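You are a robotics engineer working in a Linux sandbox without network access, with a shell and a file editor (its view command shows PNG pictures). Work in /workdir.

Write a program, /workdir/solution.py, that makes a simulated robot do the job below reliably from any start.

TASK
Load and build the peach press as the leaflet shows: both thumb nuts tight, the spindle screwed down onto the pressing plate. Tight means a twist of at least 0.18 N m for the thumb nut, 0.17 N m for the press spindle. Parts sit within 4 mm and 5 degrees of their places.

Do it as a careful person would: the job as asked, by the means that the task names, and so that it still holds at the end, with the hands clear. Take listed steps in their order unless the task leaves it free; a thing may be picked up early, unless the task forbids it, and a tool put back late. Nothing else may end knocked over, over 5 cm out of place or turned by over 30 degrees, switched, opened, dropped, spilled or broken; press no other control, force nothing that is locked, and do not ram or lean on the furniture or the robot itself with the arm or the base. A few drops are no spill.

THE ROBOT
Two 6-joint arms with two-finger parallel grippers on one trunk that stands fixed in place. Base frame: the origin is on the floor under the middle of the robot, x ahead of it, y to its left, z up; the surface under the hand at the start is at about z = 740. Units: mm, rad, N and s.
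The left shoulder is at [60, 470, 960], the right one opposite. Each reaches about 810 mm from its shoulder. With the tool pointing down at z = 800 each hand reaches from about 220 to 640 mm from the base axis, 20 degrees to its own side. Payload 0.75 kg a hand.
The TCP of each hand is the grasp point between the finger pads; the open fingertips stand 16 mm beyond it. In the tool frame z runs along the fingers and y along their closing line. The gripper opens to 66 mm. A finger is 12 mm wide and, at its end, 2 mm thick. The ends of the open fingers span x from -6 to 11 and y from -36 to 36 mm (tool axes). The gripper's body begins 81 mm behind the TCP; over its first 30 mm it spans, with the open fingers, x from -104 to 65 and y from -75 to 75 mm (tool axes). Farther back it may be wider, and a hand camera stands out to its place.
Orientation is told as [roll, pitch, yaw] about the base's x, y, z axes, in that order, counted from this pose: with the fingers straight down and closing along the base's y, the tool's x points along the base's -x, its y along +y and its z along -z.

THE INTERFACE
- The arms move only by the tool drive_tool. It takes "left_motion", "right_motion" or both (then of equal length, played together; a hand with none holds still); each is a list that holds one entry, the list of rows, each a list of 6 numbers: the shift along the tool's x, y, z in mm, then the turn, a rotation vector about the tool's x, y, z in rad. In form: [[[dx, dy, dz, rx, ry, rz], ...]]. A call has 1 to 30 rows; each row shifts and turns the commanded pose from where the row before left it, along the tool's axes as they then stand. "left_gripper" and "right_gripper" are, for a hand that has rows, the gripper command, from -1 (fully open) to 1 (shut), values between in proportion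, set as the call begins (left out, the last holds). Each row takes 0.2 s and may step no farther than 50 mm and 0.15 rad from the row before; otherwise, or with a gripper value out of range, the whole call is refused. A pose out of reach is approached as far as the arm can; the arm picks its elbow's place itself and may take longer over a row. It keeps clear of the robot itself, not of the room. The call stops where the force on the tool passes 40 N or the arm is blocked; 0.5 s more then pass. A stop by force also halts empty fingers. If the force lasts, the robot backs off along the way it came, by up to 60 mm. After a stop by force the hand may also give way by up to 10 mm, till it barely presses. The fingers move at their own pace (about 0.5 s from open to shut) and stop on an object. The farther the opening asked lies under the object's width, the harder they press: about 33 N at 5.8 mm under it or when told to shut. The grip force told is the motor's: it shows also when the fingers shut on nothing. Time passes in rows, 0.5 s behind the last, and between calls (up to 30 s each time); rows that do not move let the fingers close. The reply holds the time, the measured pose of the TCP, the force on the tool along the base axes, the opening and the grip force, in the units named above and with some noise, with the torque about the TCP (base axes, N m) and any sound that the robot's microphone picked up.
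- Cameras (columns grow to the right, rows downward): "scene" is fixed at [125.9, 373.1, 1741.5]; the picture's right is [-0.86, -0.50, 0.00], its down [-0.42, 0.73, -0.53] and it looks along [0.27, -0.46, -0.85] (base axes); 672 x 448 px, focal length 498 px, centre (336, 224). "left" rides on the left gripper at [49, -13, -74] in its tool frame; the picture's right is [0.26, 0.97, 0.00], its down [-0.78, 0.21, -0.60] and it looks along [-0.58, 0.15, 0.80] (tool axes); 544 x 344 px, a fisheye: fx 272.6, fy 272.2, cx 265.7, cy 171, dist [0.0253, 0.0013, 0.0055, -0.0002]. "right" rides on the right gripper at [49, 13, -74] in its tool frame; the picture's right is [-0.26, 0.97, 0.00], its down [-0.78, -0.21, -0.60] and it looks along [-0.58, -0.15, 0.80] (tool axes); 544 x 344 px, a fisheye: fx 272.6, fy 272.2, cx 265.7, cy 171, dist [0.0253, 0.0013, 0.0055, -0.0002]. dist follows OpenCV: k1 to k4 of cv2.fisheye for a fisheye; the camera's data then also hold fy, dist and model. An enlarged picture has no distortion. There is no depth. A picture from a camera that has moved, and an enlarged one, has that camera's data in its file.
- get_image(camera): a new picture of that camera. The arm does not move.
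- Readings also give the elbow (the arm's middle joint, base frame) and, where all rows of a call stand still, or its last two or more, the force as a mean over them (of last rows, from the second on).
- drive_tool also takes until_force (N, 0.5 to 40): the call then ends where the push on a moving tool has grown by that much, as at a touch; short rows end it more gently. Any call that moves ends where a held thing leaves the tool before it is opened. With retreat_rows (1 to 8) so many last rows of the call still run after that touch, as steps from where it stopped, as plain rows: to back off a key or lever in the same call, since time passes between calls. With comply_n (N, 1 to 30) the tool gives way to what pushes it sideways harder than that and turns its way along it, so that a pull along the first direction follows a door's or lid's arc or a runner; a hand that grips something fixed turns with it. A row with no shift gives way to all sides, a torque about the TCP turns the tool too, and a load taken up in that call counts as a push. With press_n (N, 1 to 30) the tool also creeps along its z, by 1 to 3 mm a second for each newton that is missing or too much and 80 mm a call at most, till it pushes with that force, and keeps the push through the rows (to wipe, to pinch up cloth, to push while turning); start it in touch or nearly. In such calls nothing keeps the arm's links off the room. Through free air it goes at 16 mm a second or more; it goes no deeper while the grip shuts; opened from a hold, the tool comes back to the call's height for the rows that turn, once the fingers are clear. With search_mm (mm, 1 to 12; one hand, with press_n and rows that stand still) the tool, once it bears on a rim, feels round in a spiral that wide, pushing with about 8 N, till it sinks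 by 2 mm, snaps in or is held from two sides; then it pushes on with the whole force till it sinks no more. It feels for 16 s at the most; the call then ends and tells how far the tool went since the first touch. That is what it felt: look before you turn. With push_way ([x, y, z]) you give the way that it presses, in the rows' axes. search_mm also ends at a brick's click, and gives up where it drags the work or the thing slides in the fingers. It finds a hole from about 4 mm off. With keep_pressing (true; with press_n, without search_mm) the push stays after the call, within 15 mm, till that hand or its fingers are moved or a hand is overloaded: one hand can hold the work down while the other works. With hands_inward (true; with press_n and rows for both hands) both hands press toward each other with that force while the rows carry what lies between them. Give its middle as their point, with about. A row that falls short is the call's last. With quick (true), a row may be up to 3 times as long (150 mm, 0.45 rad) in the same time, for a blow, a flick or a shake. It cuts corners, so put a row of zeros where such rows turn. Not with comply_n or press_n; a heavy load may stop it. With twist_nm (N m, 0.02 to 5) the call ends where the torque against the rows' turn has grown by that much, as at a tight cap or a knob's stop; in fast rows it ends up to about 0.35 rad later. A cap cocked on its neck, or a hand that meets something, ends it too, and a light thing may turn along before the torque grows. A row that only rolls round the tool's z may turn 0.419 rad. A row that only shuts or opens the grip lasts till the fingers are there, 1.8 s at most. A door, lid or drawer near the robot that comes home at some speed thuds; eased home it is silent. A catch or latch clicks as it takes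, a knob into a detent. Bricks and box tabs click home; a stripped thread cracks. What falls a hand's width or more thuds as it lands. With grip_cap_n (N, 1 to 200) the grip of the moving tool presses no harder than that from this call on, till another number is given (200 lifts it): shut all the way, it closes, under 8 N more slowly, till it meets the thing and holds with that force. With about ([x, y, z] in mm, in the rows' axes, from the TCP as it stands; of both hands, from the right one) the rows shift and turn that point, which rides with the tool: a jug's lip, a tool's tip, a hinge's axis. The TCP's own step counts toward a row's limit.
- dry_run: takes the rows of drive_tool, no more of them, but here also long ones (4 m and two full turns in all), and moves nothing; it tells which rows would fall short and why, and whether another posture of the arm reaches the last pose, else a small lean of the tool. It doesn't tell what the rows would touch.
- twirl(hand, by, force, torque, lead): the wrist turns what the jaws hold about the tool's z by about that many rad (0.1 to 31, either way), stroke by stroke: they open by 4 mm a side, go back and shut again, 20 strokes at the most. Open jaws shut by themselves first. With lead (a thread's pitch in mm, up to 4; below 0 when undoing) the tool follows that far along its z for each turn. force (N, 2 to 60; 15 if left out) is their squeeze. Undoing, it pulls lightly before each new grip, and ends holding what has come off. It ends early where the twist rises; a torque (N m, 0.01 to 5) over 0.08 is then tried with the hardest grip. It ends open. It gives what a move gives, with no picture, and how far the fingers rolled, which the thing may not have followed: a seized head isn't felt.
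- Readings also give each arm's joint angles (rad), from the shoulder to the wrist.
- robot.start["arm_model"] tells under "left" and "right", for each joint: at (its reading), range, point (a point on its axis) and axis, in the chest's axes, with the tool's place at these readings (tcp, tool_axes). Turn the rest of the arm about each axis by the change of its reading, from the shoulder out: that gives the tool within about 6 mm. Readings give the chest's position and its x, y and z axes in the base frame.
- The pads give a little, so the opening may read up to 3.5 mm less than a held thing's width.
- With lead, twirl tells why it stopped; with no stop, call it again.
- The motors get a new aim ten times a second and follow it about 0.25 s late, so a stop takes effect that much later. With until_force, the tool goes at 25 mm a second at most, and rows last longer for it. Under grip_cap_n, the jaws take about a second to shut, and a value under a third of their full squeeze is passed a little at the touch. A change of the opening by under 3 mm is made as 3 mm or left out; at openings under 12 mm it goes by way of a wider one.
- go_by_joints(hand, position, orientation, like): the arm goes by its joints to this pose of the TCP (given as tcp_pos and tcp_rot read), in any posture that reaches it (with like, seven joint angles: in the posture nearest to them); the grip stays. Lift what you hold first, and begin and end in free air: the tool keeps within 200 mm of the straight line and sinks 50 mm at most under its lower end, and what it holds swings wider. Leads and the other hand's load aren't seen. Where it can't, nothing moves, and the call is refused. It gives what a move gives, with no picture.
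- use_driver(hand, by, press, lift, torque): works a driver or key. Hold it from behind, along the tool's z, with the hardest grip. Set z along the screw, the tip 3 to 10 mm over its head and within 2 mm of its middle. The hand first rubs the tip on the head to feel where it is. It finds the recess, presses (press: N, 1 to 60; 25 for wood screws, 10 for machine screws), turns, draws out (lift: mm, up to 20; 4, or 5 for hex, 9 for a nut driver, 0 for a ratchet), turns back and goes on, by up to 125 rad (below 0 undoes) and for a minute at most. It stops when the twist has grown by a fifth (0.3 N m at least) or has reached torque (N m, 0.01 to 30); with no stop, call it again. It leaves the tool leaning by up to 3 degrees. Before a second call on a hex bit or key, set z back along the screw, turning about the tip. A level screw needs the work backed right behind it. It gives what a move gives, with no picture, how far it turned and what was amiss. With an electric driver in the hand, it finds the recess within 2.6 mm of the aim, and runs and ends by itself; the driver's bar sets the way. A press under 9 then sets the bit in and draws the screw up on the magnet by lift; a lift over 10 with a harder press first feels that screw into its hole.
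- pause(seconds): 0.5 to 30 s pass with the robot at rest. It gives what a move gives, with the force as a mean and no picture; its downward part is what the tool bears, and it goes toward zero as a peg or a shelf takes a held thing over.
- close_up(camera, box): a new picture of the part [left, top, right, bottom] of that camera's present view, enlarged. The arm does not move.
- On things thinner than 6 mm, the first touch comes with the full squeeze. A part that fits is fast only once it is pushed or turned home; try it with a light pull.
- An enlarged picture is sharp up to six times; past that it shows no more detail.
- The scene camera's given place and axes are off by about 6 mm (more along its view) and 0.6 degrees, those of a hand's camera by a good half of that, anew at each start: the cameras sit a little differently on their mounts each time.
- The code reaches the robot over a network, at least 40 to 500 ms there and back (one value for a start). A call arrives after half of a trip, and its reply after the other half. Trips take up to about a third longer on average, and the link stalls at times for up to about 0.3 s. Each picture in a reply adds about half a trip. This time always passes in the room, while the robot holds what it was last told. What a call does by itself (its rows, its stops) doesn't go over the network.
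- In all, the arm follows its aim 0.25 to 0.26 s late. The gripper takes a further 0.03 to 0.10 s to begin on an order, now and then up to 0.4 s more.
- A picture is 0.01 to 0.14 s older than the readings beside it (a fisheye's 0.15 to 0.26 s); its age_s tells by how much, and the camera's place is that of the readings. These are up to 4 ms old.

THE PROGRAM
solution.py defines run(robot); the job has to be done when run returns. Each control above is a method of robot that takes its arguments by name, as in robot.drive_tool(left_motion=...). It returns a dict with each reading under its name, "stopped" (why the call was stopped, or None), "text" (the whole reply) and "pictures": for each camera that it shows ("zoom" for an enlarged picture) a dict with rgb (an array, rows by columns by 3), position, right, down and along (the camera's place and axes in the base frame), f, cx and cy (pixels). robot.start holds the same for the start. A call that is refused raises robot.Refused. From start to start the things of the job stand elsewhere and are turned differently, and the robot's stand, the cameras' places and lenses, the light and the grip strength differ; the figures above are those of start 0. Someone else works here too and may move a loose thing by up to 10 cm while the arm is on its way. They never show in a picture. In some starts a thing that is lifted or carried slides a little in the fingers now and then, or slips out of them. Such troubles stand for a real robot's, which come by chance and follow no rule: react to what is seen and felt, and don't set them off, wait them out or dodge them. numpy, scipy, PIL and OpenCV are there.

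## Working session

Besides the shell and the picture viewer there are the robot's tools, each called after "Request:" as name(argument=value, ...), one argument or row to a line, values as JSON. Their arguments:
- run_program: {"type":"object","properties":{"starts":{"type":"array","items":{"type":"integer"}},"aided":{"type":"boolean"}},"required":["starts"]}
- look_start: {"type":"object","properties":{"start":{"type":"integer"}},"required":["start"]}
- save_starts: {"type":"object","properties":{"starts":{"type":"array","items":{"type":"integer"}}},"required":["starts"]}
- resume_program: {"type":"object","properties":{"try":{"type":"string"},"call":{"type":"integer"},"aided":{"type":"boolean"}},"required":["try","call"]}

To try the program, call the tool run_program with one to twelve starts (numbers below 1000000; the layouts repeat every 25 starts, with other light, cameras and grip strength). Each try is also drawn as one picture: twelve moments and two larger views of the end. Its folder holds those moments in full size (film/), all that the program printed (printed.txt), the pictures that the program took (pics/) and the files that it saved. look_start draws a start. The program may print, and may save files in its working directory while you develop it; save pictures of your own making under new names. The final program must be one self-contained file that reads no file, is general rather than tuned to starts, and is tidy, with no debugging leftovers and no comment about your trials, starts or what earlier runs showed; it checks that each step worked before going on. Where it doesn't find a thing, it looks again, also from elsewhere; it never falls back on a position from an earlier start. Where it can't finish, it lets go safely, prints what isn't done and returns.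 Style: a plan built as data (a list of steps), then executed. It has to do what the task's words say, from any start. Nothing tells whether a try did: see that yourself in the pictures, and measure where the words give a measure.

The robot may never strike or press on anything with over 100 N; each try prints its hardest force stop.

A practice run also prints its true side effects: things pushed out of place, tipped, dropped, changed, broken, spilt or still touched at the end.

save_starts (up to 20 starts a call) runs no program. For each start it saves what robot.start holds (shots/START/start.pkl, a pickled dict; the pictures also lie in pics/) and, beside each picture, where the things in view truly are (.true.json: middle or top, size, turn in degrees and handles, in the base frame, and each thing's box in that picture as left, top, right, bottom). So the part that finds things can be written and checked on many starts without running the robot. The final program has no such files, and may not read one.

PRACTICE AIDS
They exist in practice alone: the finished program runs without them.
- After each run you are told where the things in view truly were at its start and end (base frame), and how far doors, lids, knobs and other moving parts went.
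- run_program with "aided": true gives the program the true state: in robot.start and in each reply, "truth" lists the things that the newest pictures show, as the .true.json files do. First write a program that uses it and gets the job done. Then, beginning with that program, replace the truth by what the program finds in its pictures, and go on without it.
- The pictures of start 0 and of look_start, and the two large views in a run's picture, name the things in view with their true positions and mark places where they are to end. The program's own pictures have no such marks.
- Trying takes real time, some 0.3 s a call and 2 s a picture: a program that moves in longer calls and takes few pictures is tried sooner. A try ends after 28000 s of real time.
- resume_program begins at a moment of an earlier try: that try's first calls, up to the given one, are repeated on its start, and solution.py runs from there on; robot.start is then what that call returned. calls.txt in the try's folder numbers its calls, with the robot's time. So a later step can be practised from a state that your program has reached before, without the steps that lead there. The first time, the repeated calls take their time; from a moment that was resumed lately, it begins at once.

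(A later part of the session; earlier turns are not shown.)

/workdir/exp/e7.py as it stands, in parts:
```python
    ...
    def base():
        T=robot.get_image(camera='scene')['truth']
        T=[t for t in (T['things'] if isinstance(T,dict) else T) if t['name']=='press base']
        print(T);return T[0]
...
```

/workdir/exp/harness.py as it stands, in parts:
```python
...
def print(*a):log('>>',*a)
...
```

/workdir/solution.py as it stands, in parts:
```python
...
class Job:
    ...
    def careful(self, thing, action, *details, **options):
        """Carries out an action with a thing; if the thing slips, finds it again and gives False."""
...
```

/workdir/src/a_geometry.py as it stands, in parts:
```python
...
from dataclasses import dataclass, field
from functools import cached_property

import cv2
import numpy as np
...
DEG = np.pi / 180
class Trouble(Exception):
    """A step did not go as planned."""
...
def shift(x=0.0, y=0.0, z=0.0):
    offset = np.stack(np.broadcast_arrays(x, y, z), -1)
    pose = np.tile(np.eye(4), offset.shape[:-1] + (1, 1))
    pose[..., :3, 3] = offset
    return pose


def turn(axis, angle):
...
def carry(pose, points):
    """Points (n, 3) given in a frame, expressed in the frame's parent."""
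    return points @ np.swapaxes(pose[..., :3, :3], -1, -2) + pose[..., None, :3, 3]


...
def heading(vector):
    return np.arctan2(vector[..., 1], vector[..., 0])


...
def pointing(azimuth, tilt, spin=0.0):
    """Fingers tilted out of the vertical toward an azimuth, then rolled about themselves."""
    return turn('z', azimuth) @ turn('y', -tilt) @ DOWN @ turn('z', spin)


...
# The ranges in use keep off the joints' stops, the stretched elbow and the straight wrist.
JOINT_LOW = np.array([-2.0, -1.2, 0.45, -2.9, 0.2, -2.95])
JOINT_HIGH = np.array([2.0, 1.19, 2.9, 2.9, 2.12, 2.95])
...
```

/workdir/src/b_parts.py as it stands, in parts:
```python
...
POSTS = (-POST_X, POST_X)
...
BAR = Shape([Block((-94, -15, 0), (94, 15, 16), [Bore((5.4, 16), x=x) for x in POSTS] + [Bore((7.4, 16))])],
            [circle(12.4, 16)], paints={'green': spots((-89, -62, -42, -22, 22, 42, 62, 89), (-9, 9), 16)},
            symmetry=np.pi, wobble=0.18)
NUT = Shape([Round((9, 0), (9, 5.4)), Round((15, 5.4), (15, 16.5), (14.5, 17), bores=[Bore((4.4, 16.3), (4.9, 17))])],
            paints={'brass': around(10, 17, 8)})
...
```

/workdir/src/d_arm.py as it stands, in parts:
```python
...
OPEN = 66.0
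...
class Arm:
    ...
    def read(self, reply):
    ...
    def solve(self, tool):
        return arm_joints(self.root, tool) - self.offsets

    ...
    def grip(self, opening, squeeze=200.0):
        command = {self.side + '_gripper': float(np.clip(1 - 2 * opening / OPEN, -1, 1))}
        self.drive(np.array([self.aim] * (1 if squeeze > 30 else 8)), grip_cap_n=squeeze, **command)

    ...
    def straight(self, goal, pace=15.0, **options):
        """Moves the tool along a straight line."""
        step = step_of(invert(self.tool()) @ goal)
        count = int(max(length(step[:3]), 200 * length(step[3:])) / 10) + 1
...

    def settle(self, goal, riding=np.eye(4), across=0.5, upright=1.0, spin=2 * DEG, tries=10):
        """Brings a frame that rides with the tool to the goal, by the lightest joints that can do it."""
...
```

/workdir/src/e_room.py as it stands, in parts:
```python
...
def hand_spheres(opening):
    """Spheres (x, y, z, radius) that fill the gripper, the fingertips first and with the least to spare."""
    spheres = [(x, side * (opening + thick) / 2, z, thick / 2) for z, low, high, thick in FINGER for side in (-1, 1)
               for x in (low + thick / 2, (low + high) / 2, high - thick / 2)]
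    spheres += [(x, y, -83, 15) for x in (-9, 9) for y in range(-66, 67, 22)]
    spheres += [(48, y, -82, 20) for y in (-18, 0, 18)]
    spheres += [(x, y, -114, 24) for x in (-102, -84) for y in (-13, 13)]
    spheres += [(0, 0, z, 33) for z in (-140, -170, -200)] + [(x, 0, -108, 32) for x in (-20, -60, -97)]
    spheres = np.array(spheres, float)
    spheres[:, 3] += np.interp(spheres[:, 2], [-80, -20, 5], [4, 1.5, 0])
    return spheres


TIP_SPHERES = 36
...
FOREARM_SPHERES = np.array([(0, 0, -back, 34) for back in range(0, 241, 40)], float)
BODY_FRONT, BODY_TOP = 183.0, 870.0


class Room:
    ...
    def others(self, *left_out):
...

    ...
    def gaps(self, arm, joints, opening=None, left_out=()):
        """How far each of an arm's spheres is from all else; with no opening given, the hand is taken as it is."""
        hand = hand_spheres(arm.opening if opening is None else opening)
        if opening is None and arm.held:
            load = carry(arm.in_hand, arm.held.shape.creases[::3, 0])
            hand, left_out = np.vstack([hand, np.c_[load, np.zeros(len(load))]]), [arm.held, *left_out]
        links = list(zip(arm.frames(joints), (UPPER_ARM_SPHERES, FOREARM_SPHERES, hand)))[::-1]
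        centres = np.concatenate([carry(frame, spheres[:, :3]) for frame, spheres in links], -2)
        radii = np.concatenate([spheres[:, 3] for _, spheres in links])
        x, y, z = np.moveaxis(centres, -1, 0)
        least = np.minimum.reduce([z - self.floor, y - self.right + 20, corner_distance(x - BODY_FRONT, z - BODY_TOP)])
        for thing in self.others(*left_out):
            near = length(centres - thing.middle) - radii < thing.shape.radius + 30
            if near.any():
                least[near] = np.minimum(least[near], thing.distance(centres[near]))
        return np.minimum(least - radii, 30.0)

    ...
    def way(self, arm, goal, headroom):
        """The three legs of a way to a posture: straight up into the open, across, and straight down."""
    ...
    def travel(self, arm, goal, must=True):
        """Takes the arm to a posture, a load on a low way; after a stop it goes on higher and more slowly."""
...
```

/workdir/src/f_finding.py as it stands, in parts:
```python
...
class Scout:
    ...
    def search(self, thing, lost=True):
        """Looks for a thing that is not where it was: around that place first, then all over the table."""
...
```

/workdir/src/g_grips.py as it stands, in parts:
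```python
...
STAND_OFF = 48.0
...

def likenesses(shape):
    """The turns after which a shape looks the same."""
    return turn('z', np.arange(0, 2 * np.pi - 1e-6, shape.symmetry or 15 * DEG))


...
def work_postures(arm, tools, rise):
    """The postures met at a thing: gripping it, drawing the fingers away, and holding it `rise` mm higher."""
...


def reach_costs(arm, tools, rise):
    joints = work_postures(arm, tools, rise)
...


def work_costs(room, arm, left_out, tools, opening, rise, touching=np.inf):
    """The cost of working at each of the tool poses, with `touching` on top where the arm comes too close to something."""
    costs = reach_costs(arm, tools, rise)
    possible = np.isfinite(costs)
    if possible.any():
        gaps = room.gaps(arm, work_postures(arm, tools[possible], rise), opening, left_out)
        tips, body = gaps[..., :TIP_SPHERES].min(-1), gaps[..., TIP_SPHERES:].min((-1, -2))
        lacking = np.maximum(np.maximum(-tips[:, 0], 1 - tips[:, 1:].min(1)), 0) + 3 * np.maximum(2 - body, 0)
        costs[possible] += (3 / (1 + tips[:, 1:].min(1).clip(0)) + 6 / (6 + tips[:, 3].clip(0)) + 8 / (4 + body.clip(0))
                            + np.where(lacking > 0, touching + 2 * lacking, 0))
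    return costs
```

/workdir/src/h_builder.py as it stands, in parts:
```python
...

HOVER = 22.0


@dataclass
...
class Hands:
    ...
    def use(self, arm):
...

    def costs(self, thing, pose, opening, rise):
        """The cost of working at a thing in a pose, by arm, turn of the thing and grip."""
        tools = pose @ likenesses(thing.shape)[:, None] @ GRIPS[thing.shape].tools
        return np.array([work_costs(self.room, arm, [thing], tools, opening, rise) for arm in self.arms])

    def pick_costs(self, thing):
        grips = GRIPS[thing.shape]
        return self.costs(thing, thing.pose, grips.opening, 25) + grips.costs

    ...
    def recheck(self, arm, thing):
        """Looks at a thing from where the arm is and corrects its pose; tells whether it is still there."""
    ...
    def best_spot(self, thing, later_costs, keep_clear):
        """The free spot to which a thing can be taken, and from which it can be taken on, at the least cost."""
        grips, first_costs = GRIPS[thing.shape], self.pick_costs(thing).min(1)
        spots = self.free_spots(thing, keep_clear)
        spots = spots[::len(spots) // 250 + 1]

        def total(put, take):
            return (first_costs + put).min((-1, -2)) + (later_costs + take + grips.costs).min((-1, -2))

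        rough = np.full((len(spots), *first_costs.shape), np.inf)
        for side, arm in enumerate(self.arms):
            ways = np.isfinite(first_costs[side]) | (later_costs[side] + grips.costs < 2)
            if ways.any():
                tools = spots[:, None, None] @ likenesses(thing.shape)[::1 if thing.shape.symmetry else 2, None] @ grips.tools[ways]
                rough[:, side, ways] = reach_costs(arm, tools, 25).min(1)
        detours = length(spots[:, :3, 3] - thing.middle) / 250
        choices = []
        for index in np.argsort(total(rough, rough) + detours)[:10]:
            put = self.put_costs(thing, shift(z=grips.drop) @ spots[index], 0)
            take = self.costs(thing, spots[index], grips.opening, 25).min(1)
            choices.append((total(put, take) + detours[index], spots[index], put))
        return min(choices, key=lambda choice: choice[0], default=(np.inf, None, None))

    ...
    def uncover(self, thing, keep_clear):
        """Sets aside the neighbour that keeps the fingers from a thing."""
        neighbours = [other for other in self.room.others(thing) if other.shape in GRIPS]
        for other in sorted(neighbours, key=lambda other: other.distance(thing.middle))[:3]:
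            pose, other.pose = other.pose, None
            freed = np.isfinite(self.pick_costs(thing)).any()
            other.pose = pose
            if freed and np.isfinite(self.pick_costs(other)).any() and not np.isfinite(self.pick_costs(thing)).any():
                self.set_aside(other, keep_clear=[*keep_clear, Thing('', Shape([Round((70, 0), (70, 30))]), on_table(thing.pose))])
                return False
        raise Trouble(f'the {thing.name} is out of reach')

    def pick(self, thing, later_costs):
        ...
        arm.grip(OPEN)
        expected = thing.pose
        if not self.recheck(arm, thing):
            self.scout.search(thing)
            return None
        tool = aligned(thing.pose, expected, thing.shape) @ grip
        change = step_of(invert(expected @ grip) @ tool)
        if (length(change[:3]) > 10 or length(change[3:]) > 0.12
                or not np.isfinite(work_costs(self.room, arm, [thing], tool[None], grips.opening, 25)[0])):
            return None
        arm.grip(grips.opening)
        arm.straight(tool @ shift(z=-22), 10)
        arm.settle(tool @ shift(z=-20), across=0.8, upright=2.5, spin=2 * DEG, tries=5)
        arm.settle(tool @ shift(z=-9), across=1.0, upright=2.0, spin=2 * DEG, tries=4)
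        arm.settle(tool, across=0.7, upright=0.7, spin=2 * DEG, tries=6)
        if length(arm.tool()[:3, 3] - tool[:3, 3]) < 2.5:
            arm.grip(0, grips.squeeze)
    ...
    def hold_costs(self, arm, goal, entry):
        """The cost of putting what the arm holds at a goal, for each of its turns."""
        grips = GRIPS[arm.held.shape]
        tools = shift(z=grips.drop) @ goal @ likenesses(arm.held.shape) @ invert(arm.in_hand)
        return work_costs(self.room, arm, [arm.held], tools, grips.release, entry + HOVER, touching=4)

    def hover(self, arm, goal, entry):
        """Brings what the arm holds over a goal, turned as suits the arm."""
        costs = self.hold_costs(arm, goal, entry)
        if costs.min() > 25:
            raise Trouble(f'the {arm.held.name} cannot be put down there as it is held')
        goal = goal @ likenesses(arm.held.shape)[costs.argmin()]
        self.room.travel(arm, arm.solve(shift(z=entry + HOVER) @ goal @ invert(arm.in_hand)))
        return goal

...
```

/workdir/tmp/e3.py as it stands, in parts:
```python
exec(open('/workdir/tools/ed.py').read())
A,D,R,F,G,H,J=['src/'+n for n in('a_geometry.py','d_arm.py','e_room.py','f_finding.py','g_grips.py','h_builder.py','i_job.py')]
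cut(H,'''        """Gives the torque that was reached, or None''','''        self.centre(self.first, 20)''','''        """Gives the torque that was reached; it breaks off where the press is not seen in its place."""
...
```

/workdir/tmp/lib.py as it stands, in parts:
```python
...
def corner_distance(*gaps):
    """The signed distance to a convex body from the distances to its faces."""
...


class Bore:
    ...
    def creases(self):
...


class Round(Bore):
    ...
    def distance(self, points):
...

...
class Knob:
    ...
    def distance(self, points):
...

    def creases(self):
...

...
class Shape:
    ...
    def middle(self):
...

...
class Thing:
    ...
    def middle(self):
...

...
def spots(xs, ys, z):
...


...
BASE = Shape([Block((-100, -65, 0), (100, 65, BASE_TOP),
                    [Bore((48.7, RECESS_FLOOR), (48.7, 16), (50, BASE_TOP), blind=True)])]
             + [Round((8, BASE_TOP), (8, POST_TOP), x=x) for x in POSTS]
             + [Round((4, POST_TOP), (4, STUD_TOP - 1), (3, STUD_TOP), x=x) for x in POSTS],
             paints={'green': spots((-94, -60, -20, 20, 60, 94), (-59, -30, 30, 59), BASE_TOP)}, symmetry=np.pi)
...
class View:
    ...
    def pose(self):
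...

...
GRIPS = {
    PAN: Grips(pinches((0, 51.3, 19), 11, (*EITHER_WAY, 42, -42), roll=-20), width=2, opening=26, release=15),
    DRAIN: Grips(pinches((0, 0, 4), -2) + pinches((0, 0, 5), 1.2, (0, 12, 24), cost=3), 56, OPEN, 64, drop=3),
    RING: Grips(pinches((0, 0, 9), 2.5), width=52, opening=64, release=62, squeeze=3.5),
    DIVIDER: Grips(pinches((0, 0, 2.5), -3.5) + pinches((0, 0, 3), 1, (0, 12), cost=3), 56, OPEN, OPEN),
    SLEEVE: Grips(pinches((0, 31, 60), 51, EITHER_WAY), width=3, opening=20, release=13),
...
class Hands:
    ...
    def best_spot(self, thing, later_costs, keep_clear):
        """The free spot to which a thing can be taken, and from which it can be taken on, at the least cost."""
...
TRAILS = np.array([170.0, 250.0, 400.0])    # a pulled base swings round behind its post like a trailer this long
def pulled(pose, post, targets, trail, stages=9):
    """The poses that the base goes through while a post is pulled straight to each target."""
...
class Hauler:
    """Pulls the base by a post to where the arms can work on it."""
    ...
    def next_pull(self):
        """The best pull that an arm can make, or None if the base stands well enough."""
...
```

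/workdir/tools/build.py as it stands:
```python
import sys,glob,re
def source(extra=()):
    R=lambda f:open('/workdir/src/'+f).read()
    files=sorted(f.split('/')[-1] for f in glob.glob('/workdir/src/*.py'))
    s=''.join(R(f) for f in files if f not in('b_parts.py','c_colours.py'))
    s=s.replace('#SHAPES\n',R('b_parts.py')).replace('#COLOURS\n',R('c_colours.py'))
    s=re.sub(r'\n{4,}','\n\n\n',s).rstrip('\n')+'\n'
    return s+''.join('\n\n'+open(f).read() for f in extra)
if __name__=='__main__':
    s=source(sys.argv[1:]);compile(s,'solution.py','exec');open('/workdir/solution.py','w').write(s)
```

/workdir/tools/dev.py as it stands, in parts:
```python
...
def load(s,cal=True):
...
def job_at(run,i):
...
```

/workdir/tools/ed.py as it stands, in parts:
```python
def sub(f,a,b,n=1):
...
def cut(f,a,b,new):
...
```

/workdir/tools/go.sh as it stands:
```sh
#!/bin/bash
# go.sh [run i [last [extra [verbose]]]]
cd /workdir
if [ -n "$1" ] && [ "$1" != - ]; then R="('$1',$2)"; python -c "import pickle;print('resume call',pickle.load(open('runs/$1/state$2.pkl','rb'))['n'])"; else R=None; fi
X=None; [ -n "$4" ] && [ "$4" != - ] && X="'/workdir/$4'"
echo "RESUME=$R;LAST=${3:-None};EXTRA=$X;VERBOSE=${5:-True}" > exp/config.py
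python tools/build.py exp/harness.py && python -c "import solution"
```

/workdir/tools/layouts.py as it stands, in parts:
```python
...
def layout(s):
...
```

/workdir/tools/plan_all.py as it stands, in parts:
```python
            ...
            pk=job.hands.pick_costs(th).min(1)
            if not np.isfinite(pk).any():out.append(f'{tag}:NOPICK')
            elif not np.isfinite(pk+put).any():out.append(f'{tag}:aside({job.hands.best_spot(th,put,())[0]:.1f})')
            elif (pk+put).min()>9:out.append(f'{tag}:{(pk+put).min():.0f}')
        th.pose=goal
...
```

```bash
cd /workdir; python - <<'E'
import pickle
S=pickle.load(open('shots/2/start.pkl','rb'));m=S['arm_model']['left']
print([(j['range']) for j in m['joints']] if 'joints' in m else m)
E
cat > tmp/e4.py <<'E'
exec(open('/workdir/tools/ed.py').read())
A,D,R,F,G,H,J=['src/'+n for n in('a_geometry.py','d_arm.py','e_room.py','f_finding.py','g_grips.py','h_builder.py','i_job.py')]
sub(R,"+ [(x, 0, -108, 32) for x in (-20, -60, -97)]","+ [(-20, 0, -110, 30), (-60, 0, -114, 27)]")
sub(R,"BODY_FRONT, BODY_TOP = 183.0, 870.0\n","")
sub(R,'''        least = np.minimum.reduce([z - self.floor, y - self.right + 20, corner_distance(x - BODY_FRONT, z - BODY_TOP)])
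''','''        trunk = corner_distance(x - 178, z - 828)
        column = corner_distance(np.hypot(x - arm.shoulder[0], y - arm.shoulder[1]) - 110, z - 900)
        least = np.minimum.reduce([z - self.floor, y - self.right + 20, trunk, column])
''')
cut(G,'def work_costs',None,'''def work_costs(room, arm, left_out, tools, opening, rise, graze=0.0):
    """The cost of working at each of the tool poses; infinite where the arm lacks more than `graze` mm of room."""
    costs = reach_costs(arm, tools, rise)
    possible = np.isfinite(costs)
    if possible.any():
        gaps = room.gaps(arm, work_postures(arm, tools[possible], rise), opening, left_out)
        tips, body = gaps[..., :TIP_SPHERES].min(-1), gaps[..., TIP_SPHERES:].min((-1, -2))
        lacking = np.maximum(np.maximum(-tips[:, 0], 1 - tips[:, 1:].min(1)), 0) + 2 * np.maximum(2 - body, 0)
        costs[possible] += (3 / (1 + tips[:, 1:].min(1).clip(0)) + 6 / (6 + tips[:, 3].clip(0)) + 8 / (4 + body.clip(0))
                            + np.where(lacking > graze, np.inf, 4 * (lacking > 0) + 3 * lacking))
    return costs
''')
sub(G,'''def likenesses''','''HOLES = {BAR: spots((0, *POSTS), [0], 16), NUT: spots([0], [0], 17)}


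def likenesses''')
sub(H,'''    def costs(self, thing, pose, opening, rise):''','''    def costs(self, thing, pose, opening, rise, graze=0.0):''')
sub(H,"tools, opening, rise) for arm in self.arms])","tools, opening, rise, graze) for arm in self.arms])")
sub(H,"return self.costs(thing, thing.pose, grips.opening, 25) + grips.costs","return self.costs(thing, thing.pose, grips.opening, 25, GRAZE) + grips.costs")
sub(H,"HOVER = 22.0\n","HOVER = 22.0\nGRAZE = 1.5\n")
sub(H,"tool[None], grips.opening, 25)[0])):","tool[None], grips.opening, 25, GRAZE)[0])):")
sub(H,"entry + HOVER, touching=4)","entry + HOVER, graze=6)")
sub(H,"if costs.min() > 25:","if not np.isfinite(costs.min()):")
sub(H,"            ways = np.isfinite(first_costs[side]) | (later_costs[side] + grips.costs < 2)","            ways = np.isfinite(first_costs[side]) | (later[side] < later.min() + 1.5)")
sub(H,'''        spots = spots[::len(spots) // 250 + 1]

        def total(put, take):
            return (first_costs + put).min((-1, -2)) + (later_costs + take + grips.costs).min((-1, -2))''','''        spots, later = spots[::len(spots) // 250 + 1], later_costs + grips.costs

        def total(put, take):
            return (first_costs + put).min((-1, -2)) + (later + take).min((-1, -2))''')
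sub(H,'''        raise Trouble(f'the {thing.name} is out of reach')
''','''        return self.rake(thing)

    def rakes(self, thing):
        """The ways to drag a thing by one of its holes toward a shoulder, as (cost, arm, tool pose, pull)."""
        points = carry(thing.pose, thing.shape.creases[::4, 0])
        for arm, hole, aside, far in product(self.arms, HOLES.get(thing.shape, ()), (0, 0.4, -0.4), (75, 45)):
            hole = carry(thing.pose, hole[None])[0]
            azimuth = heading(hole - arm.shoulder) + aside
            pulls = shift(*carry(turn('z', azimuth), spots(np.linspace(0, -far, 4), [0], 0)).T)
            tools = shift(*hole) @ pointing(azimuth, np.arange(20, 50, 7) * DEG) @ shift(-8, 0, -16)
            costs = work_costs(self.room, arm, [thing], pulls[:, None] @ tools, 0, 0).max(0)
            gaps = np.array([other.distance(carry(pulls, points)).min(1) for other in self.room.others(thing)])
            pushed = (gaps[:, 1:].min(1) < np.minimum(gaps[:, 0] - 2, 3)).sum()
            yield costs.min() + abs(aside) + 100 / far + 8 * pushed, arm, tools[costs.argmin()], pulls[-1]

    def rake(self, thing):
        """Drags a thing that can't be gripped where it lies, with the shut fingertips in one of its holes."""
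        cost, arm, tool, pull = min(self.rakes(thing), key=lambda way: way[0], default=[np.inf] * 4)
        if not np.isfinite(cost):
            raise Trouble(f'the {thing.name} is out of reach')
        self.use(arm)
        self.room.travel(arm, arm.solve(tool @ shift(z=-STAND_OFF)))
        expected = thing.pose
        if self.recheck(arm, thing):
            tool = shift(*thing.middle - carry(expected, thing.shape.middle[None])[0]) @ tool
            arm.grip(0)
            arm.straight(shift(z=10) @ tool, 8)
            arm.settle(shift(z=4) @ tool, across=1.2, upright=2, tries=6)
            sag = arm.sag.copy()
            for goal in (shift(z=-12) @ tool, shift(z=-12) @ pull @ tool, shift(z=30) @ pull @ tool):
                arm.straight(goal, 7)
                arm.sag = sag.copy()
            arm.grip(OPEN)
            thing.pose = pull @ thing.pose
        self.scout.search(thing, lost=False)
        return False
''')
sub(A,'from functools import cached_property\n','from functools import cached_property\nfrom itertools import product\n')
sub(A,"JOINT_LOW = np.array([-2.0, -1.2, 0.45, -2.9, 0.2, -2.95])","JOINT_LOW = np.array([-2.0, -1.2, 0.45, -2.9, 0.28, -2.95])")
sub('tools/plan_all.py',"""            if not np.isfinite(pk).any():out.append(f'{tag}:NOPICK')""","""            if not np.isfinite(pk).any():
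                w=min(job.hands.rakes(th),key=lambda w:w[0],default=[np.inf]*4);out.append(f'{tag}:NOPICK rake {w[0]:.1f}')
                if np.isfinite(w[0]):th.pose=w[3]@th.pose;out.append(f'then {job.hands.pick_costs(th).min():.1f}')""")
E
python tmp/e4.py; (python tools/plan_all.py 0 1 2 3 4 5 6 7 8 9 > tmp/a.txt 2>&1 &) ; sleep 2; python tools/plan_all.py 10 11 12 13 14 15 16 17 18 19 > tmp/b.txt 2>&1; sleep 20; cat tmp/a.txt tmp/b.txt
```

```text
{'at': [0.93567, 0.44139, 0.0, 1.06901, 0.0007, 1.64515, 0.93393], 'range': [[-3.05433, 3.05433], [-1.81514, 1.22173], [0.0, 0.0], [0.03491, 3.10669], [-3.05433, 3.05433], [-1.8326, 2.19911], [-3.05433, 3.05433]], 'point': [[60.0, 470.0, -48.0], [60.0, 470.0, 0.0], [60.0, 470.0, 0.0], [168.0, 323.5, 245.8], [286.4, 162.8, 257.9], [345.6, 82.4, 263.9], [344.7, 83.5, 159.1]], 'axis': [[0.0, 0.0, -1.0], [0.805, 0.5932, 0.0], [0.0, 0.0, 0.0], [0.805, 0.5932, 0.0], [-0.5922, 0.8036, -0.0603], [0.8051, 0.5932, -0.0007], [0.0089, -0.0109, 0.9999]], 'slides': [False, False, False, False, False, False, False], 'tcp': [343.9, 84.6, 64.2], 'tool_axes': [[-1.0, 0.001, 0.0081], [0.0011, 0.9999, 0.0109], [-0.0081, 0.0109, -0.9999]]}
0: base [ 418. -176.] awk 10.3 | pull r ->[398. -99.] [] awk 2.9 | drapla:aside(9.8) (6s)
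1: base [546. -41.] awk 810.8 | pull r ->[333. -82.] ['cross bar', 'juice pan'] awk 3.6 (7s)
2: base [379. -16.] awk 7.5 | pull r ->[321. -38.] [] awk 0.0 (3s)
3: base [ 375. -105.] awk 1.0 | drapla:aside(8.0) | divpla:aside(10.9) (10s)
4: base [ 467. -108.] awk 221.5 | pull l ->[330. -97.] [] awk 0.1 (6s)
5: base [355. -33.] awk 125.9 | pull r ->[ 306. -107.] [] awk 0.1 (7s)
6: base [511.  11.] awk 680.4 | pull r ->[370.  78.] ['juice pan'] awk 5.1 | pull l ->[355. -63.] [] awk 1.1 (7s)
7: base [437. -96.] awk 163.0 | pull r ->[409. -98.] [] awk 4.1 | drapla:aside(8.3) | prespi:9 (6s)
8: base [542.  21.] awk 836.8 | pull l ->[ 386. -102.] ['cross bar', 'press spindle', 'first thumb nut'] awk 1.0 | drapla:aside(8.5) | divpla:aside(11.3) | presle:aside(3.3) (8s)
9: base [314. -12.] awk 67.3 | pull r ->[301. -41.] [] awk 0.1 (5s)
10: base [ 329. -138.] awk 1.0 | crobar:NOPICK rake 3.4 | then 3.1 (4s)
11: base [ 572. -145.] awk 549.2 | pull r ->[ 393. -127.] ['cross bar', 'first thumb nut'] awk 20.5 | pull r ->[ 409. -178.] [] awk 8.3 | drapla:aside(7.7) | presle:aside(3.6) (11s)
12: base [ 308. -139.] awk 0.7 (3s)
13: base [402.  21.] awk 269.5 | pull l ->[337. -46.] [] awk 1.2 (5s)
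14: base [551. -25.] awk 840.8 | pull r ->[ 335. -104.] [] awk 0.8 (7s)
15: base [432.  -6.] awk 383.5 | pull r ->[308.  -9.] [] awk 1.0 (9s)
16: base [489. -26.] awk 462.3 | pull l ->[328. 111.] ['juice pan', 'first thumb nut'] awk 1.0 (6s)
17: base [543. -23.] awk 837.2 | pull r ->[ 338. -105.] ['juice pan', 'first thumb nut', 'second thumb nut'] awk 0.8 (6s)
18: base [ 635. -190.] awk 676.0 | pull r ->[ 451. -261.] ['juice pan'] awk 5.9 | drapla:aside(7.3) | divpla:aside(9.9) | presle:aside(3.1) (13s)
19: base [406.   2.] awk 319.6 | pull l ->[370. 115.] ['juice pan'] awk 8.0 | crobar:NOPICK rake 11.3 | then 3.6 (3s)
```

```bash
cd /workdir; tools/go.sh - - None - True; python -m pyflakes solution.py 2>&1 | head
```

```text
python3.13: No module named pyflakes
```

Request:
run_program(
  starts=[1,2,3,4,5,6,7,8,10,11,13,19],
  aided=true,
)

```text
start 1: the program ran to its end; ended at 1082 s after 702 calls; force stops 0; side effects: none; picture: runs/045_start1/film.png
truly, at the start (base frame, mm): press base middle [546.0, -41.0, 811.0], turned -94.0 degrees; juice pan middle [359.0, 92.0, 753.0], turned 58.0 degrees; drain plate middle [542.0, 218.0, 764.0], turned -96.0 degrees; press sleeve middle [383.0, 446.0, 773.0], turned -23.0 degrees; peach ring middle [325.0, -266.0, 752.0], turned -106.0 degrees; divider plate middle [551.0, 302.0, 762.0], turned -96.0 degrees; peach ring middle [303.0, -339.0, 752.0], turned -106.0 degrees; pressing plate middle [532.0, 133.0, 779.0], turned -96.0 degrees; cross bar middle [407.0, -239.0, 748.0], turned 136.0 degrees; thumb nut middle [663.0, -116.0, 748.0], turned 118.0 degrees; thumb nut middle [640.0, -299.0, 748.0], turned -99.0 degrees; press spindle middle [566.0, -496.0, 756.0], turned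 87.0 degrees; fruit dish middle [314.0, -302.0, 744.0], turned -106.0 degrees; spindle rest middle [557.0, -310.0, 760.0], turned -90.0 degrees; plate board middle [542.0, 218.0, 750.0], turned -96.0 degrees
truly, at the end (base frame, mm): press base middle [546.0, -41.0, 811.0], turned -94.0 degrees; juice pan middle [545.0, -41.0, 765.0], turned 2.0 degrees; drain plate middle [545.0, -41.0, 760.0], turned 140.0 degrees; press sleeve middle [383.0, 446.0, 773.0], turned -23.0 degrees; peach ring middle [325.0, -266.0, 752.0], turned -106.0 degrees; divider plate middle [551.0, 302.0, 762.0], turned -96.0 degrees; peach ring middle [303.0, -339.0, 752.0], turned -106.0 degrees; pressing plate middle [532.0, 133.0, 779.0], turned -96.0 degrees; cross bar middle [429.0, -305.0, 748.0], turned -120.0 degrees; thumb nut middle [663.0, -116.0, 748.0], turned 118.0 degrees; thumb nut middle [640.0, -299.0, 748.0], turned -99.0 degrees; press spindle middle [566.0, -496.0, 756.0], turned 87.0 degrees; leaflet middle [822.0, -99.0, 873.0], turned -88.0 degrees; spindle rest middle [557.0, -310.0, 760.0], turned -90.0 degrees; fruit dish middle [314.0, -302.0, 744.0], turned -106.0 degrees; plate board middle [542.0, 218.0, 750.0], turned -96.0 degrees
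FAILED 3 Trouble('the drain plate could not be put in its place')

start 2: the program ran to its end; ended at 2121 s after 1117 calls; force stops 0; side effects: none; picture: runs/045_start2/film.png
truly, at the start (base frame, mm): press base middle [379.0, -16.0, 811.0], turned 135.0 degrees; juice pan middle [249.0, 397.0, 753.0], turned -165.0 degrees; drain plate middle [566.0, 297.0, 764.0], turned -66.0 degrees; press sleeve middle [402.0, 361.0, 773.0], turned -64.0 degrees; peach ring middle [301.0, -212.0, 752.0], turned -106.0 degrees; divider plate middle [531.0, 374.0, 762.0], turned -66.0 degrees; peach ring middle [280.0, -285.0, 752.0], turned -106.0 degrees; pressing plate middle [601.0, 219.0, 779.0], turned -66.0 degrees; cross bar middle [564.0, -2.0, 748.0], turned 69.0 degrees; thumb nut middle [395.0, -460.0, 748.0], turned 73.0 degrees; thumb nut middle [596.0, -243.0, 748.0], turned 31.0 degrees; press spindle middle [423.0, -357.0, 756.0], turned 98.0 degrees; spindle rest middle [507.0, -310.0, 760.0], turned -90.0 degrees; fruit dish middle [291.0, -249.0, 744.0], turned -106.0 degrees; plate board middle [566.0, 297.0, 750.0], turned -66.0 degrees
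truly, at the end (base frame, mm): press base middle [327.0, -47.0, 811.0], turned 156.0 degrees; juice pan middle [326.0, -46.0, 765.0], turned -142.0 degrees; drain plate middle [327.0, -46.0, 760.0], turned -106.0 degrees; press sleeve middle [327.0, -45.0, 789.0], turned 144.0 degrees; peach ring middle [329.0, -46.0, 793.0], turned -115.0 degrees; divider plate middle [328.0, -46.0, 782.0], turned 131.0 degrees; peach ring middle [327.0, -47.0, 772.0], turned -164.0 degrees; pressing plate middle [326.0, -44.0, 820.0], turned -119.0 degrees; cross bar middle [327.0, -46.0, 863.0], turned 156.0 degrees; thumb nut middle [255.0, -15.0, 879.0], turned -160.0 degrees; thumb nut middle [398.0, -78.0, 879.0], turned 63.0 degrees; press spindle middle [327.0, -46.0, 879.0], turned 172.0 degrees; spindle rest middle [507.0, -310.0, 760.0], turned -90.0 degrees; fruit dish middle [291.0, -249.0, 744.0], turned -106.0 degrees; plate board middle [566.0, 297.0, 750.0], turned -66.0 degrees

start 3: the simulator could not run this start; take another

start 4: the simulator could not run this start; take another

start 5: the simulator could not run this start; take another

start 6: the program ran to its end; ended at 1951 s after 1147 calls; force stops 0; side effects: none; picture: runs/045_start6/film.png
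truly, at the start (base frame, mm): press base middle [511.0, 11.0, 811.0], turned 83.0 degrees; juice pan middle [417.0, 200.0, 753.0], turned -80.0 degrees; drain plate middle [574.0, 281.0, 764.0], turned -107.0 degrees; press sleeve middle [421.0, 443.0, 773.0], turned 161.0 degrees; peach ring middle [314.0, -225.0, 752.0], turned -84.0 degrees; divider plate middle [599.0, 362.0, 762.0], turned -107.0 degrees; peach ring middle [322.0, -300.0, 752.0], turned -84.0 degrees; pressing plate middle [548.0, 200.0, 779.0], turned -107.0 degrees; cross bar middle [501.0, -279.0, 752.0], turned 124.0 degrees; thumb nut middle [740.0, -402.0, 748.0], turned 16.0 degrees; thumb nut middle [446.0, -476.0, 748.0], turned 153.0 degrees; press spindle middle [358.0, -404.0, 756.0], turned 178.0 degrees; fruit dish middle [318.0, -263.0, 744.0], turned -84.0 degrees; plate board middle [574.0, 281.0, 750.0], turned -107.0 degrees; spindle rest middle [563.0, -351.0, 760.0], turned -92.0 degrees
truly, at the end (base frame, mm): press base middle [363.0, 101.0, 811.0], turned 133.0 degrees; juice pan middle [362.0, 101.0, 765.0], turned -63.0 degrees; drain plate middle [362.0, 100.0, 760.0], turned 37.0 degrees; press sleeve middle [362.0, 100.0, 789.0], turned -3.0 degrees; peach ring middle [362.0, 99.0, 772.0], turned 47.0 degrees; divider plate middle [362.0, 100.0, 782.0], turned 26.0 degrees; peach ring middle [362.0, 100.0, 793.0], turned 94.0 degrees; pressing plate middle [362.0, 100.0, 820.0], turned -34.0 degrees; cross bar middle [362.0, 100.0, 863.0], turned -47.0 degrees; thumb nut middle [740.0, -402.0, 748.0], turned 16.0 degrees; thumb nut middle [313.0, 150.0, 885.0], turned 12.0 degrees; press spindle middle [358.0, -404.0, 756.0], turned 178.0 degrees; spindle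 rest middle [563.0, -352.0, 760.0], turned -92.0 degrees; fruit dish middle [317.0, -266.0, 744.0], turned -83.0 degrees; plate board middle [574.0, 281.0, 750.0], turned -107.0 degrees
FAILED 10 TypeError("'NoneType' object is not subscriptable")

start 7: the simulator could not run this start; take another

start 8: the simulator could not run this start; take another

start 10: the simulator could not run this start; take another

start 11: the simulator could not run this start; take another

start 13: the simulator could not run this start; take another

start 19: the simulator could not run this start; take another
```

```bash
cd /workdir; for d in runs/045_*; do echo $d $(ls $d | wc -l) $(tail -n1 $d/calls.txt 2>/dev/null) "$(tail -n1 $d/log.txt 2>/dev/null | cut -c1-100)"; done; df -h /workdir | tail -1; du -sh runs; free -g | head -2; grep -v 'settle\|measure\|recheck\|~' runs/045_start1/log.txt | cut -c1-260 | head -50
```

```text
runs/045_start1 56 702 1082.4 s close_up 
runs/045_start10 5 [29 47s 27] >> The left arm was stopped on its way.
runs/045_start11 5 [0 0s 0] == 0 look over the table
runs/045_start13 5 [0 0s 0] == 0 look over the table
runs/045_start19 5 [0 0s 0] == 0 look over the table
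runs/045_start2 87 1117 2120.7 s drive_tool [1117 2121s 3579] == end
runs/045_start3 5 [0 0s 0] == 0 look over the table
runs/045_start4 5 [0 0s 0] == 0 look over the table
runs/045_start5 5 [0 0s 0] == 0 look over the table
runs/045_start6 89 1147 1951.2 s drive_tool 
runs/045_start7 5 [0 0s 0] == 0 look over the table
runs/045_start8 5 [0 0s 0] == 0 look over the table
/dev/vda        252G  3.2G   78G   4% /
1.8G	runs
               total        used        free      shared  buff/cache   available
Mem:               3           0           3           0           0           3
[0 0s 0] == 0 look over the table
[142 214s 955] found press base [543, -41, 812]; leaflet [790, -100, 872]; cross bar [404, -239, 748]; first peach ring [299, -340, 750]; second peach ring [321, -266, 750]; press spindle [563, -497, 756]; juice pan [357, 92, 754]; drain plate [539, 217, 764];
[142 214s 955] == 1 bring the base within reach
[160 238s 979]   grip right 29.6 33.2 tilt 1 q [0.61, 0.58, 1.82, -0.04, 0.74, 1.36]
[200 300s 1029]   grip left 3.4 32.3 tilt 20 q [-0.68, 0.59, 1.81, -0.5, 0.66, -0.01]
[236 351s 1074]   grip left 2.3 33.0 tilt 19 q [-0.62, 0.62, 1.74, -0.45, 0.79, 0.23]
[270 400s 1120]   grip left 3.4 32.7 tilt 20 q [-0.63, 0.61, 1.77, -0.48, 0.76, 0.18]
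[306 453s 1168]   grip left 2.3 33.2 tilt 20 q [-0.61, 0.62, 1.74, -0.47, 0.79, 0.23]
[307 455s 1170] >> juice pan: the juice pan slipped out of the fingers
[309 458s 1172] >> juice pan: looking for it again
[331 494s 1203]   grip left 2.3 32.6 tilt 20 q [-0.63, 0.63, 1.73, -0.46, 0.81, 0.25]
[370 547s 1252]   grip left 2.3 32.9 tilt 19 q [-0.68, 0.55, 1.89, -0.5, 0.69, 0.19]
[398 589s 1292]   grip left 2.3 33.4 tilt 20 q [-0.67, 0.56, 1.89, -0.52, 0.7, 0.22]
[435 640s 1340]   grip left 2.3 33.1 tilt 20 q [-0.66, 0.56, 1.88, -0.5, 0.7, 0.22]
[466 686s 1381]   grip left 2.3 32.8 tilt 20 q [-0.66, 0.56, 1.87, -0.51, 0.73, 0.22]
[483 706s 1401] == 2 juice pan into the base
[500 734s 1418]   grip right 2.3 33.7 tilt 21 q [1.06, 0.91, 1.16, 0.25, 0.77, 0.78]
[533 781s 1463]   is_seated PAN e0.66 p1.00 s0.88 moved [-0.3  0.1 -1.7] [ 0.4 -0.3 -0. ] truth [-2.9 -0.7 -0.7]
[533 781s 1463] == 3 drain plate onto the pin
[558 822s 1492]   grip left 54.3 33.0 tilt 0 q [-0.5, 0.9, 1.1, 0.04, 1.14, 0.55]
[580 863s 1525] >> drain plate: looking for it again
[612 917s 1559]   grip right 54.3 33.3 tilt 23 q [0.9, 0.92, 1.17, 0.43, 1.02, 1.43]
[640 957s 1598]   is_seated DRAIN e0.92 p0.95 s0.96 moved [-0.   0.8 -3.9] [-0.  -0.1  0. ] truth [-2.3 -1.3 -1.4]
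[640 957s 1598] >> drain plate: it does not sit well, taking it up again
[640 957s 1601] >> drain plate: the drain plate is out of reach
[642 963s 1604] >> drain plate: looking for it again
[654 985s 1622] >> drain plate: the drain plate is out of reach
[656 991s 1625] >> drain plate: looking for it again
[667 1012s 1643] >> drain plate: the drain plate is out of reach
[669 1018s 1645] >> drain plate: looking for it again
[681 1040s 1663] >> drain plate: the drain plate is out of reach
[683 1046s 1666] >> drain plate: looking for it again
[695 1068s 1682] >> drain plate: the drain plate is out of reach
[697 1073s 1684] >> drain plate: looking for it again
[702 1082s 1691] Traceback (most recent call last):
  File "solution.py", line 2116, in run
  File "solution.py", line 1953, in fit_part
<run_path>.Trouble: the drain plate could not be put in its place
```

```bash
cd /workdir; for s in 2 6; do echo == $s; grep '>>\|!!\|==\|pull\|File\|Error\|tighten' runs/045_start$s/log.txt | cut -c1-220; done
```

```text
== 2
[0 0s 0] == 0 look over the table
[141 264s 966] == 1 bring the base within reach
[148 280s 978]     pull True [332.7  29.8 802.9] [333.2  30.  804. ] F [-5.8 -7.8  3.5] 43.9
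[153 290s 985]     pull True [265.1 -10.  792.6] [243.3  -6.4 794.3] F [17.8  6.8 -8.6] 15.8
[154 292s 987]     pull True [260.3  -2.1 792.5] [240.4   5.9 794.3] F [  5.6 -14.4   1.9] 12.2
[155 295s 989]     pull True [254.9  -4.9 792.7] [234.2  -0.7 794.3] F [17.1  6.1 -9. ] 12.2
[164 311s 1002] == 2 juice pan into the base
[215 400s 1072] == 3 drain plate onto the pin
[263 479s 1140] == 4 first peach ring
[309 560s 1209] == 5 divider plate
[357 646s 1283] == 6 second peach ring
[396 721s 1348] == 7 sleeve over the stack
[452 817s 1437] == 8 pressing plate into the sleeve
[499 900s 1502] == 9 cross bar onto the studs
[548 990s 1601] == 10 first thumb nut, tight
[669 1259s 2107] !! drive_tool ['stopped in row 8 (right hand): the torque grew by the amount asked; the commanded pose is now the measured one']
[689 1288s 2157]   tighten 0.29 12 left -0.7
[692 1293s 2160] >> first thumb nut: tight at 0.29 N m
[692 1293s 2160] == 11 second thumb nut, tight
[822 1571s 2663] !! drive_tool ['stopped in row 10 (right hand): the torque grew by the amount asked; the commanded pose is now the measured one']
[865 1629s 2800]   tighten 0.19 31 left -0.7
[869 1641s 2831] !! drive_tool ['stopped in row 13 (right hand): the torque grew by the amount asked; the commanded pose is now the measured one']
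[908 1693s 2969]   tighten 0.26 31 left -0.6
[911 1699s 2972] >> second thumb nut: tight at 0.26 N m
[911 1699s 2972] == 12 spindle down onto the pressing plate, tight
[959 1785s 3057] >> press spindle: it does not sit well, taking it up again
[1089 2071s 3527] !! drive_tool ['stopped in row 4 (right hand): the torque grew by the amount asked; the commanded pose is now the measured one']
[1109 2102s 3569]   tighten 0.31 10 left -1.3
[1112 2108s 3572] >> press spindle: tight at 0.31 N m
[1112 2108s 3572] == 13 hands clear
[1117 2121s 3579] == end
== 6
[0 0s 0] == 0 look over the table
[141 240s 956] == 1 bring the base within reach
[454 770s 1411] == 2 juice pan into the base
[497 838s 1464] == 3 drain plate onto the pin
[540 916s 1524] == 4 first peach ring
[579 986s 1587] >> first peach ring: it does not sit well, taking it up again
[626 1064s 1650] == 5 divider plate
[670 1141s 1707] == 6 second peach ring
[718 1222s 1772] == 7 sleeve over the stack
[789 1331s 1877] == 8 pressing plate into the sleeve
[839 1408s 1944] == 9 cross bar onto the studs
[887 1493s 2052] == 10 first thumb nut, tight
[934 1568s 2127] >> first thumb nut: no arm can turn the first thumb nut where the press stands
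[979 1652s 2194]     pull True [512.6 101.  798.5] [515.8 101.8 802. ] F [-6.6  3.8  3.4] 44.2
[984 1664s 2230]     pull True [305.8 165.8 795.2] [296.3 164.1 794.3] F [ 15.6 -10.1 -11.1] 15.7
[1030 1747s 2328] >> first thumb nut: looking for it again
[1145 1945s 2474] >> first thumb nut: the first thumb nut is nowhere to be seen
[1147 1951s 2477] >> first thumb nut: looking for it again
  File "solution.py", line 1901, in is_seated
  File "solution.py", line 1201, in search
  File "solution.py", line 2116, in run
  File "solution.py", line 1950, in fit_part
  File "solution.py", line 1870, in careful
  File "solution.py", line 1184, in search
  File "solution.py", line 336, in middle
  File "solution.py", line 71, in carry
TypeError: 'NoneType' object is not subscriptable
```

```bash
cd /workdir; cat runs/045_start10/log.txt | cut -c1-400; tail -n 4 runs/045_start10/trace.txt; for s in 3 4 5 7 8 11 13 19; do tail -n1 runs/045_start$s/trace.txt | cut -c1-60; done; ls runs/045_start3; echo; sed -n '/^30[0-9] /p' runs/045_start1/trace.txt; grep -n 'recheck\|measure_load' runs/045_start1/log.txt | sed -n 1,24p | cut -c1-150
```

```text
[0 0s 0] == 0 look over the table
[29 47s 27] !! drive_tool ['stops so far: 1, the hardest at 40 N', 'stopped in row 4 (left hand): the force on the tool passed its limit at 40 N (the readings are from after the stop); the commanded pose is now the measured one']
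[29 47s 27] >> The left arm was stopped on its way.
140 261 r follow<travel<calibrate 3 [389.4, -137.0, 1073.8] [0.71, 0.51, 0.8, 0.22, 1.93, 2.7] F [13, 10, 7] o 66.0 
143 266 r follow<travel<park 4 [391.3, -135.9, 1110.5] [0.7, 0.63, 0.47, 0.25, 2.15, 2.77] F [-12, -9, -10] o 66.0 
144 270 r follow<travel<park 16 [385.6, -476.6, 1105.9] [0.0, -0.13, 1.56, -0.04, 1.67, -0.01] F [8, 0, 4] o 66.0 
145 272 r follow<travel<park 4 [385.9, -477.6, 1089.0] [0.0, -0.14, 1.64, -0.04, 1.6, -0.02] F [8, 0, 4] o 66.0 
140 218 r follow<travel<park 4 [375.6, -467.3, 1088.5] [-0.0
143 266 r follow<travel<park 3 [372.4, -472.3, 1089.4] [-0.0
141 229 r follow<travel<park 4 [377.2, -469.7, 1088.9] [-0.0
144 280 r follow<travel<park 4 [383.7, -463.7, 1089.1] [-0.0
142 223 r follow<travel<park 3 [379.9, -461.4, 1091.2] [-0.0
140 255 r follow<travel<park 4 [374.4, -471.6, 1085.5] [0.01
142 218 r follow<travel<park 4 [381.7, -468.2, 1091.8] [-0.0
141 268 r follow<travel<park 4 [376.4, -463.0, 1086.8] [0.0,
log.txt
pics
printed.txt
solution.py
trace.txt

300 446 l settle<pick<set_aside 4 [387.7, 166.1, 774.1] [0.61, 0.6, 1.74, 0.46, 0.8, -0.21] F [-5, 4, 0] o 25.8 
301 447 l settle<pick<set_aside 1 [387.3, 164.8, 774.4] [0.61, 0.6, 1.74, 0.46, 0.8, -0.22] F [1, 0, -1] o 25.8 
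302 448 l settle<pick<set_aside 1 [385.7, 165.4, 774.7] [0.61, 0.6, 1.74, 0.46, 0.81, -0.22] F [1, 0, -2] o 25.8 
303 450 l settle<pick<set_aside 4 [381.4, 163.8, 764.8] [0.61, 0.63, 1.74, 0.46, 0.81, -0.23] F [-1, 1, 0] o 25.8 
304 451 l settle<pick<set_aside 1 [381.8, 162.9, 765.4] [0.61, 0.63, 1.74, 0.47, 0.81, -0.24] F [-3, 2, 1] o 25.8 
305 452 l settle<pick<set_aside 1 [383.7, 162.9, 764.9] [0.61, 0.63, 1.74, 0.47, 0.8, -0.24] F [1, 0, 0] o 25.8 
306 453 l grip<pick<set_aside 1 [384.2, 162.5, 765.2] [0.61, 0.63, 1.74, 0.47, 0.79, -0.23] F [2, -2, 2] o 2.3 
307 455 l follow<straight<pick 6 [387.3, 161.5, 790.7] [0.61, 0.57, 1.73, 0.44, 0.84, -0.18] F [-1, 1, 0] o 0.0 STOP
308 457 l grip<free<careful 1 [387.3, 161.5, 790.8] [0.61, 0.57, 1.73, 0.44, 0.84, -0.18] F [-3, 2, -1] o 66.1 
309 458 r grip<free<careful 1 [379.7, -472.5, 1092.5] [0.02, -0.16, 1.64, -0.04, 1.61, -0.0] F [-2, 0, 0] o 65.7 
4:[148 223s 969]   recheck BAR e0.88 p1.00 s0.85 moved [-0.7 -0.9  0.1] [-1.1 -0.3  0.2] truth [-2.4 -0.3  0.1]
9:[164 246s 989]   measure_load BAR e0.82 p0.96 s0.60 moved [ 0.3 -0.7  0.2] [-0.4  0.2  0.3] truth [-3.5  0.1  0.6]
12:[173 259s 999]   recheck BAR e0.89 p1.00 s0.79 moved [1.3 0.2 0.7] [-0.7 -1.  -0.2] truth [-3.3 -0.9  0.9]
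13:[182 279s 1016]   recheck PAN e0.71 p0.99 s0.88 moved [-0.3 -0.2  1.2] [-0.1  0.  -0. ] truth [-2.4 -0.1  1.7]
18:[204 305s 1035]   measure_load PAN e0.66 p0.96 s0.68 moved [-1.8  1.2 -0. ] [-1.1  0.6 -0. ] truth [-2.9 -0.7  0. ]
19:[204 305s 1035]   measure_load PAN e0.54 p0.97 s0.68 moved [-1.1 -0.6 -1.7] [-1.4  0.4  3.6] truth [-2.2 -2.4 -1.7]
22:[215 318s 1048]   recheck PAN e0.73 p1.00 s0.88 moved [ 0.3  1.2 -0.1] [-0.1  0.3 -0. ] truth [-2.9  0.2  1.6]
23:[221 332s 1062]   recheck PAN e0.69 p1.00 s0.87 moved [0.2 0.8 1.1] [ 0.   0.1 -0. ] truth [-2.4  0.3  1.6]
28:[240 356s 1080]   measure_load PAN e0.62 p0.97 s0.66 moved [-5.1  2.6 -0.4] [-1.1 -0.3 -0. ] truth [-2.2 -0.5 -0.1]
29:[240 356s 1080]   measure_load PAN e0.50 p0.98 s0.67 moved [-5.1  2.  -0.9] [-1.2 -0.2  4.3] truth [-2.1 -1.1 -0.7]
33:[255 375s 1097]   recheck PAN e0.71 p1.00 s0.87 moved [-1.2 -0.6 -3.8] [ 0.4  0.1 -0. ] truth [-2.5  0.1  1.8]
34:[261 388s 1111]   recheck PAN e0.71 p1.00 s0.87 moved [0.3 0.7 1.2] [-0.1  0.1  0. ] truth [-2.2  0.   1.7]
39:[274 405s 1126]   measure_load PAN e0.67 p0.97 s0.68 moved [-1.4  1.3 -0.2] [-0.7  1.1 -0. ] truth [-2.3 -0.3 -0.3]
42:[286 420s 1140]   recheck PAN e0.71 p1.00 s0.88 moved [ 0.3  0.7 -0.6] [0.2 0.3 0. ] truth [-3.  -0.2  1.5]
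43:[292 435s 1157]   recheck PAN e0.69 p1.00 s0.87 moved [0.7 0.4 1.4] [ 0.   0.1 -0. ] truth [-2.3 -0.1  1.9]
51:[321 481s 1194]   recheck PAN e0.70 p1.00 s0.87 moved [0.2 1.2 1.3] [-0.1  0.1  0. ] truth [-1.7  0.4  1.8]
56:[335 499s 1209]   measure_load PAN e0.67 p0.98 s0.69 moved [-2.1  1.2  0.5] [-1.   0.6  0. ] truth [-1.6 -1.   0.2]
59:[347 514s 1223]   recheck PAN e0.71 p1.00 s0.89 moved [-0.   0.6  0.8] [-0.2  0.1 -0. ] truth [-2.6 -0.2  2.2]
60:[353 527s 1238]   recheck PAN e0.70 p0.99 s0.88 moved [0.2 0.8 1.4] [-0.   0.1 -0. ] truth [-2.4 -0.5  1.9]
65:[374 552s 1258]   measure_load PAN e0.67 p0.98 s0.70 moved [-0.8  0.5 -0.1] [-0.2  0.6 -0. ] truth [-1.9 -0.3 -0.2]
68:[384 564s 1270]   recheck PAN e0.71 p1.00 s0.89 moved [ 0.3  0.9 -0.3] [-0.   0.2  0. ] truth [-2.5  0.1  1.7]
69:[390 578s 1285]   recheck PAN e0.70 p1.00 s0.87 moved [0.1 0.8 1.1] [ 0.   0.1 -0. ] truth [-2.4  0.1  1.6]
74:[402 594s 1299]   measure_load PAN e0.62 p0.99 s0.68 moved [ 0.6 -0.7  0.2] [-1.9  0.1  0. ] truth [-2.3 -1.  -0.7]
75:[402 594s 1299]   measure_load PAN e0.56 p0.98 s0.67 moved [ 0.6 -1.5 -0.5] [-1.4  0.8 -2.9] truth [-2.2 -1.8 -1.3]
```

```bash
cd /workdir; cat > tmp/t48.py <<'E'
exec(open('/workdir/tools/dev.py').read())
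for run in('045_start1','045_start6'):
    job=job_at(run,1);h=Hauler(job.hands,job.base);print(run,job.room.front,job.base.pose[:2,3])
    for it in range(5):
        p=h.next_pull()
        if p is None:break
        post,target,things,arm,wrist=p
        way=[Thing('',BASE,pose) for pose in pulled(job.base.pose,post,target[None],TRAILS[1])[0]]
        print(post,target,[t.name for t in things],arm.side)
        if not things:break
        th=things[0];c,spot,_=job.hands.best_spot(th,np.zeros((2,len(GRIPS[th.shape].tools))),way);print('  ',th.name,th.middle.round(),'->',spot[:3,3],c);th.pose=spot
E
python tmp/t48.py
```

```text
045_start1 224.0 [542.9  -41.46]
-78.0 [ 252. -128.] ['cross bar', 'juice pan'] right
   cross bar [ 404. -239.  748.] -> [ 429. -305.  740.] 2.346146699918202
-78.0 [ 252. -128.] ['juice pan'] right
   juice pan [357.  92. 754.] -> [359. 115. 740.] 2.030783353503237
-78.0 [ 252. -110.] ['juice pan'] right
   juice pan [359. 115. 754.] -> [324. 115. 740.] 2.0899957262577304
-78.0 [ 270. -128.] ['juice pan'] right
   juice pan [324. 115. 754.] -> [324. 115. 740.] 1.9998239387853092
-78.0 [ 270. -128.] ['juice pan'] right
   juice pan [324. 115. 754.] -> [324. 115. 740.] 1.9998239387853092
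045_start6 228.0 [509.56  11.9 ]
-78.0 [306.  34.] ['juice pan'] right
   juice pan [414. 202. 754.] -> [363. 255. 740.] 2.2689992542548314
-78.0 [306.  34.] ['juice pan'] right
   juice pan [363. 255. 754.] -> [363. 255. 740.] 2.029824603446155
-78.0 [306.  34.] ['juice pan'] right
   juice pan [363. 255. 754.] -> [363. 255. 740.] 2.029824603446155
-78.0 [306.  34.] ['juice pan'] right
   juice pan [363. 255. 754.] -> [363. 255. 740.] 2.029824603446155
-78.0 [306.  34.] ['juice pan'] right
   juice pan [363. 255. 754.] -> [363. 255. 740.] 2.029824603446155
```

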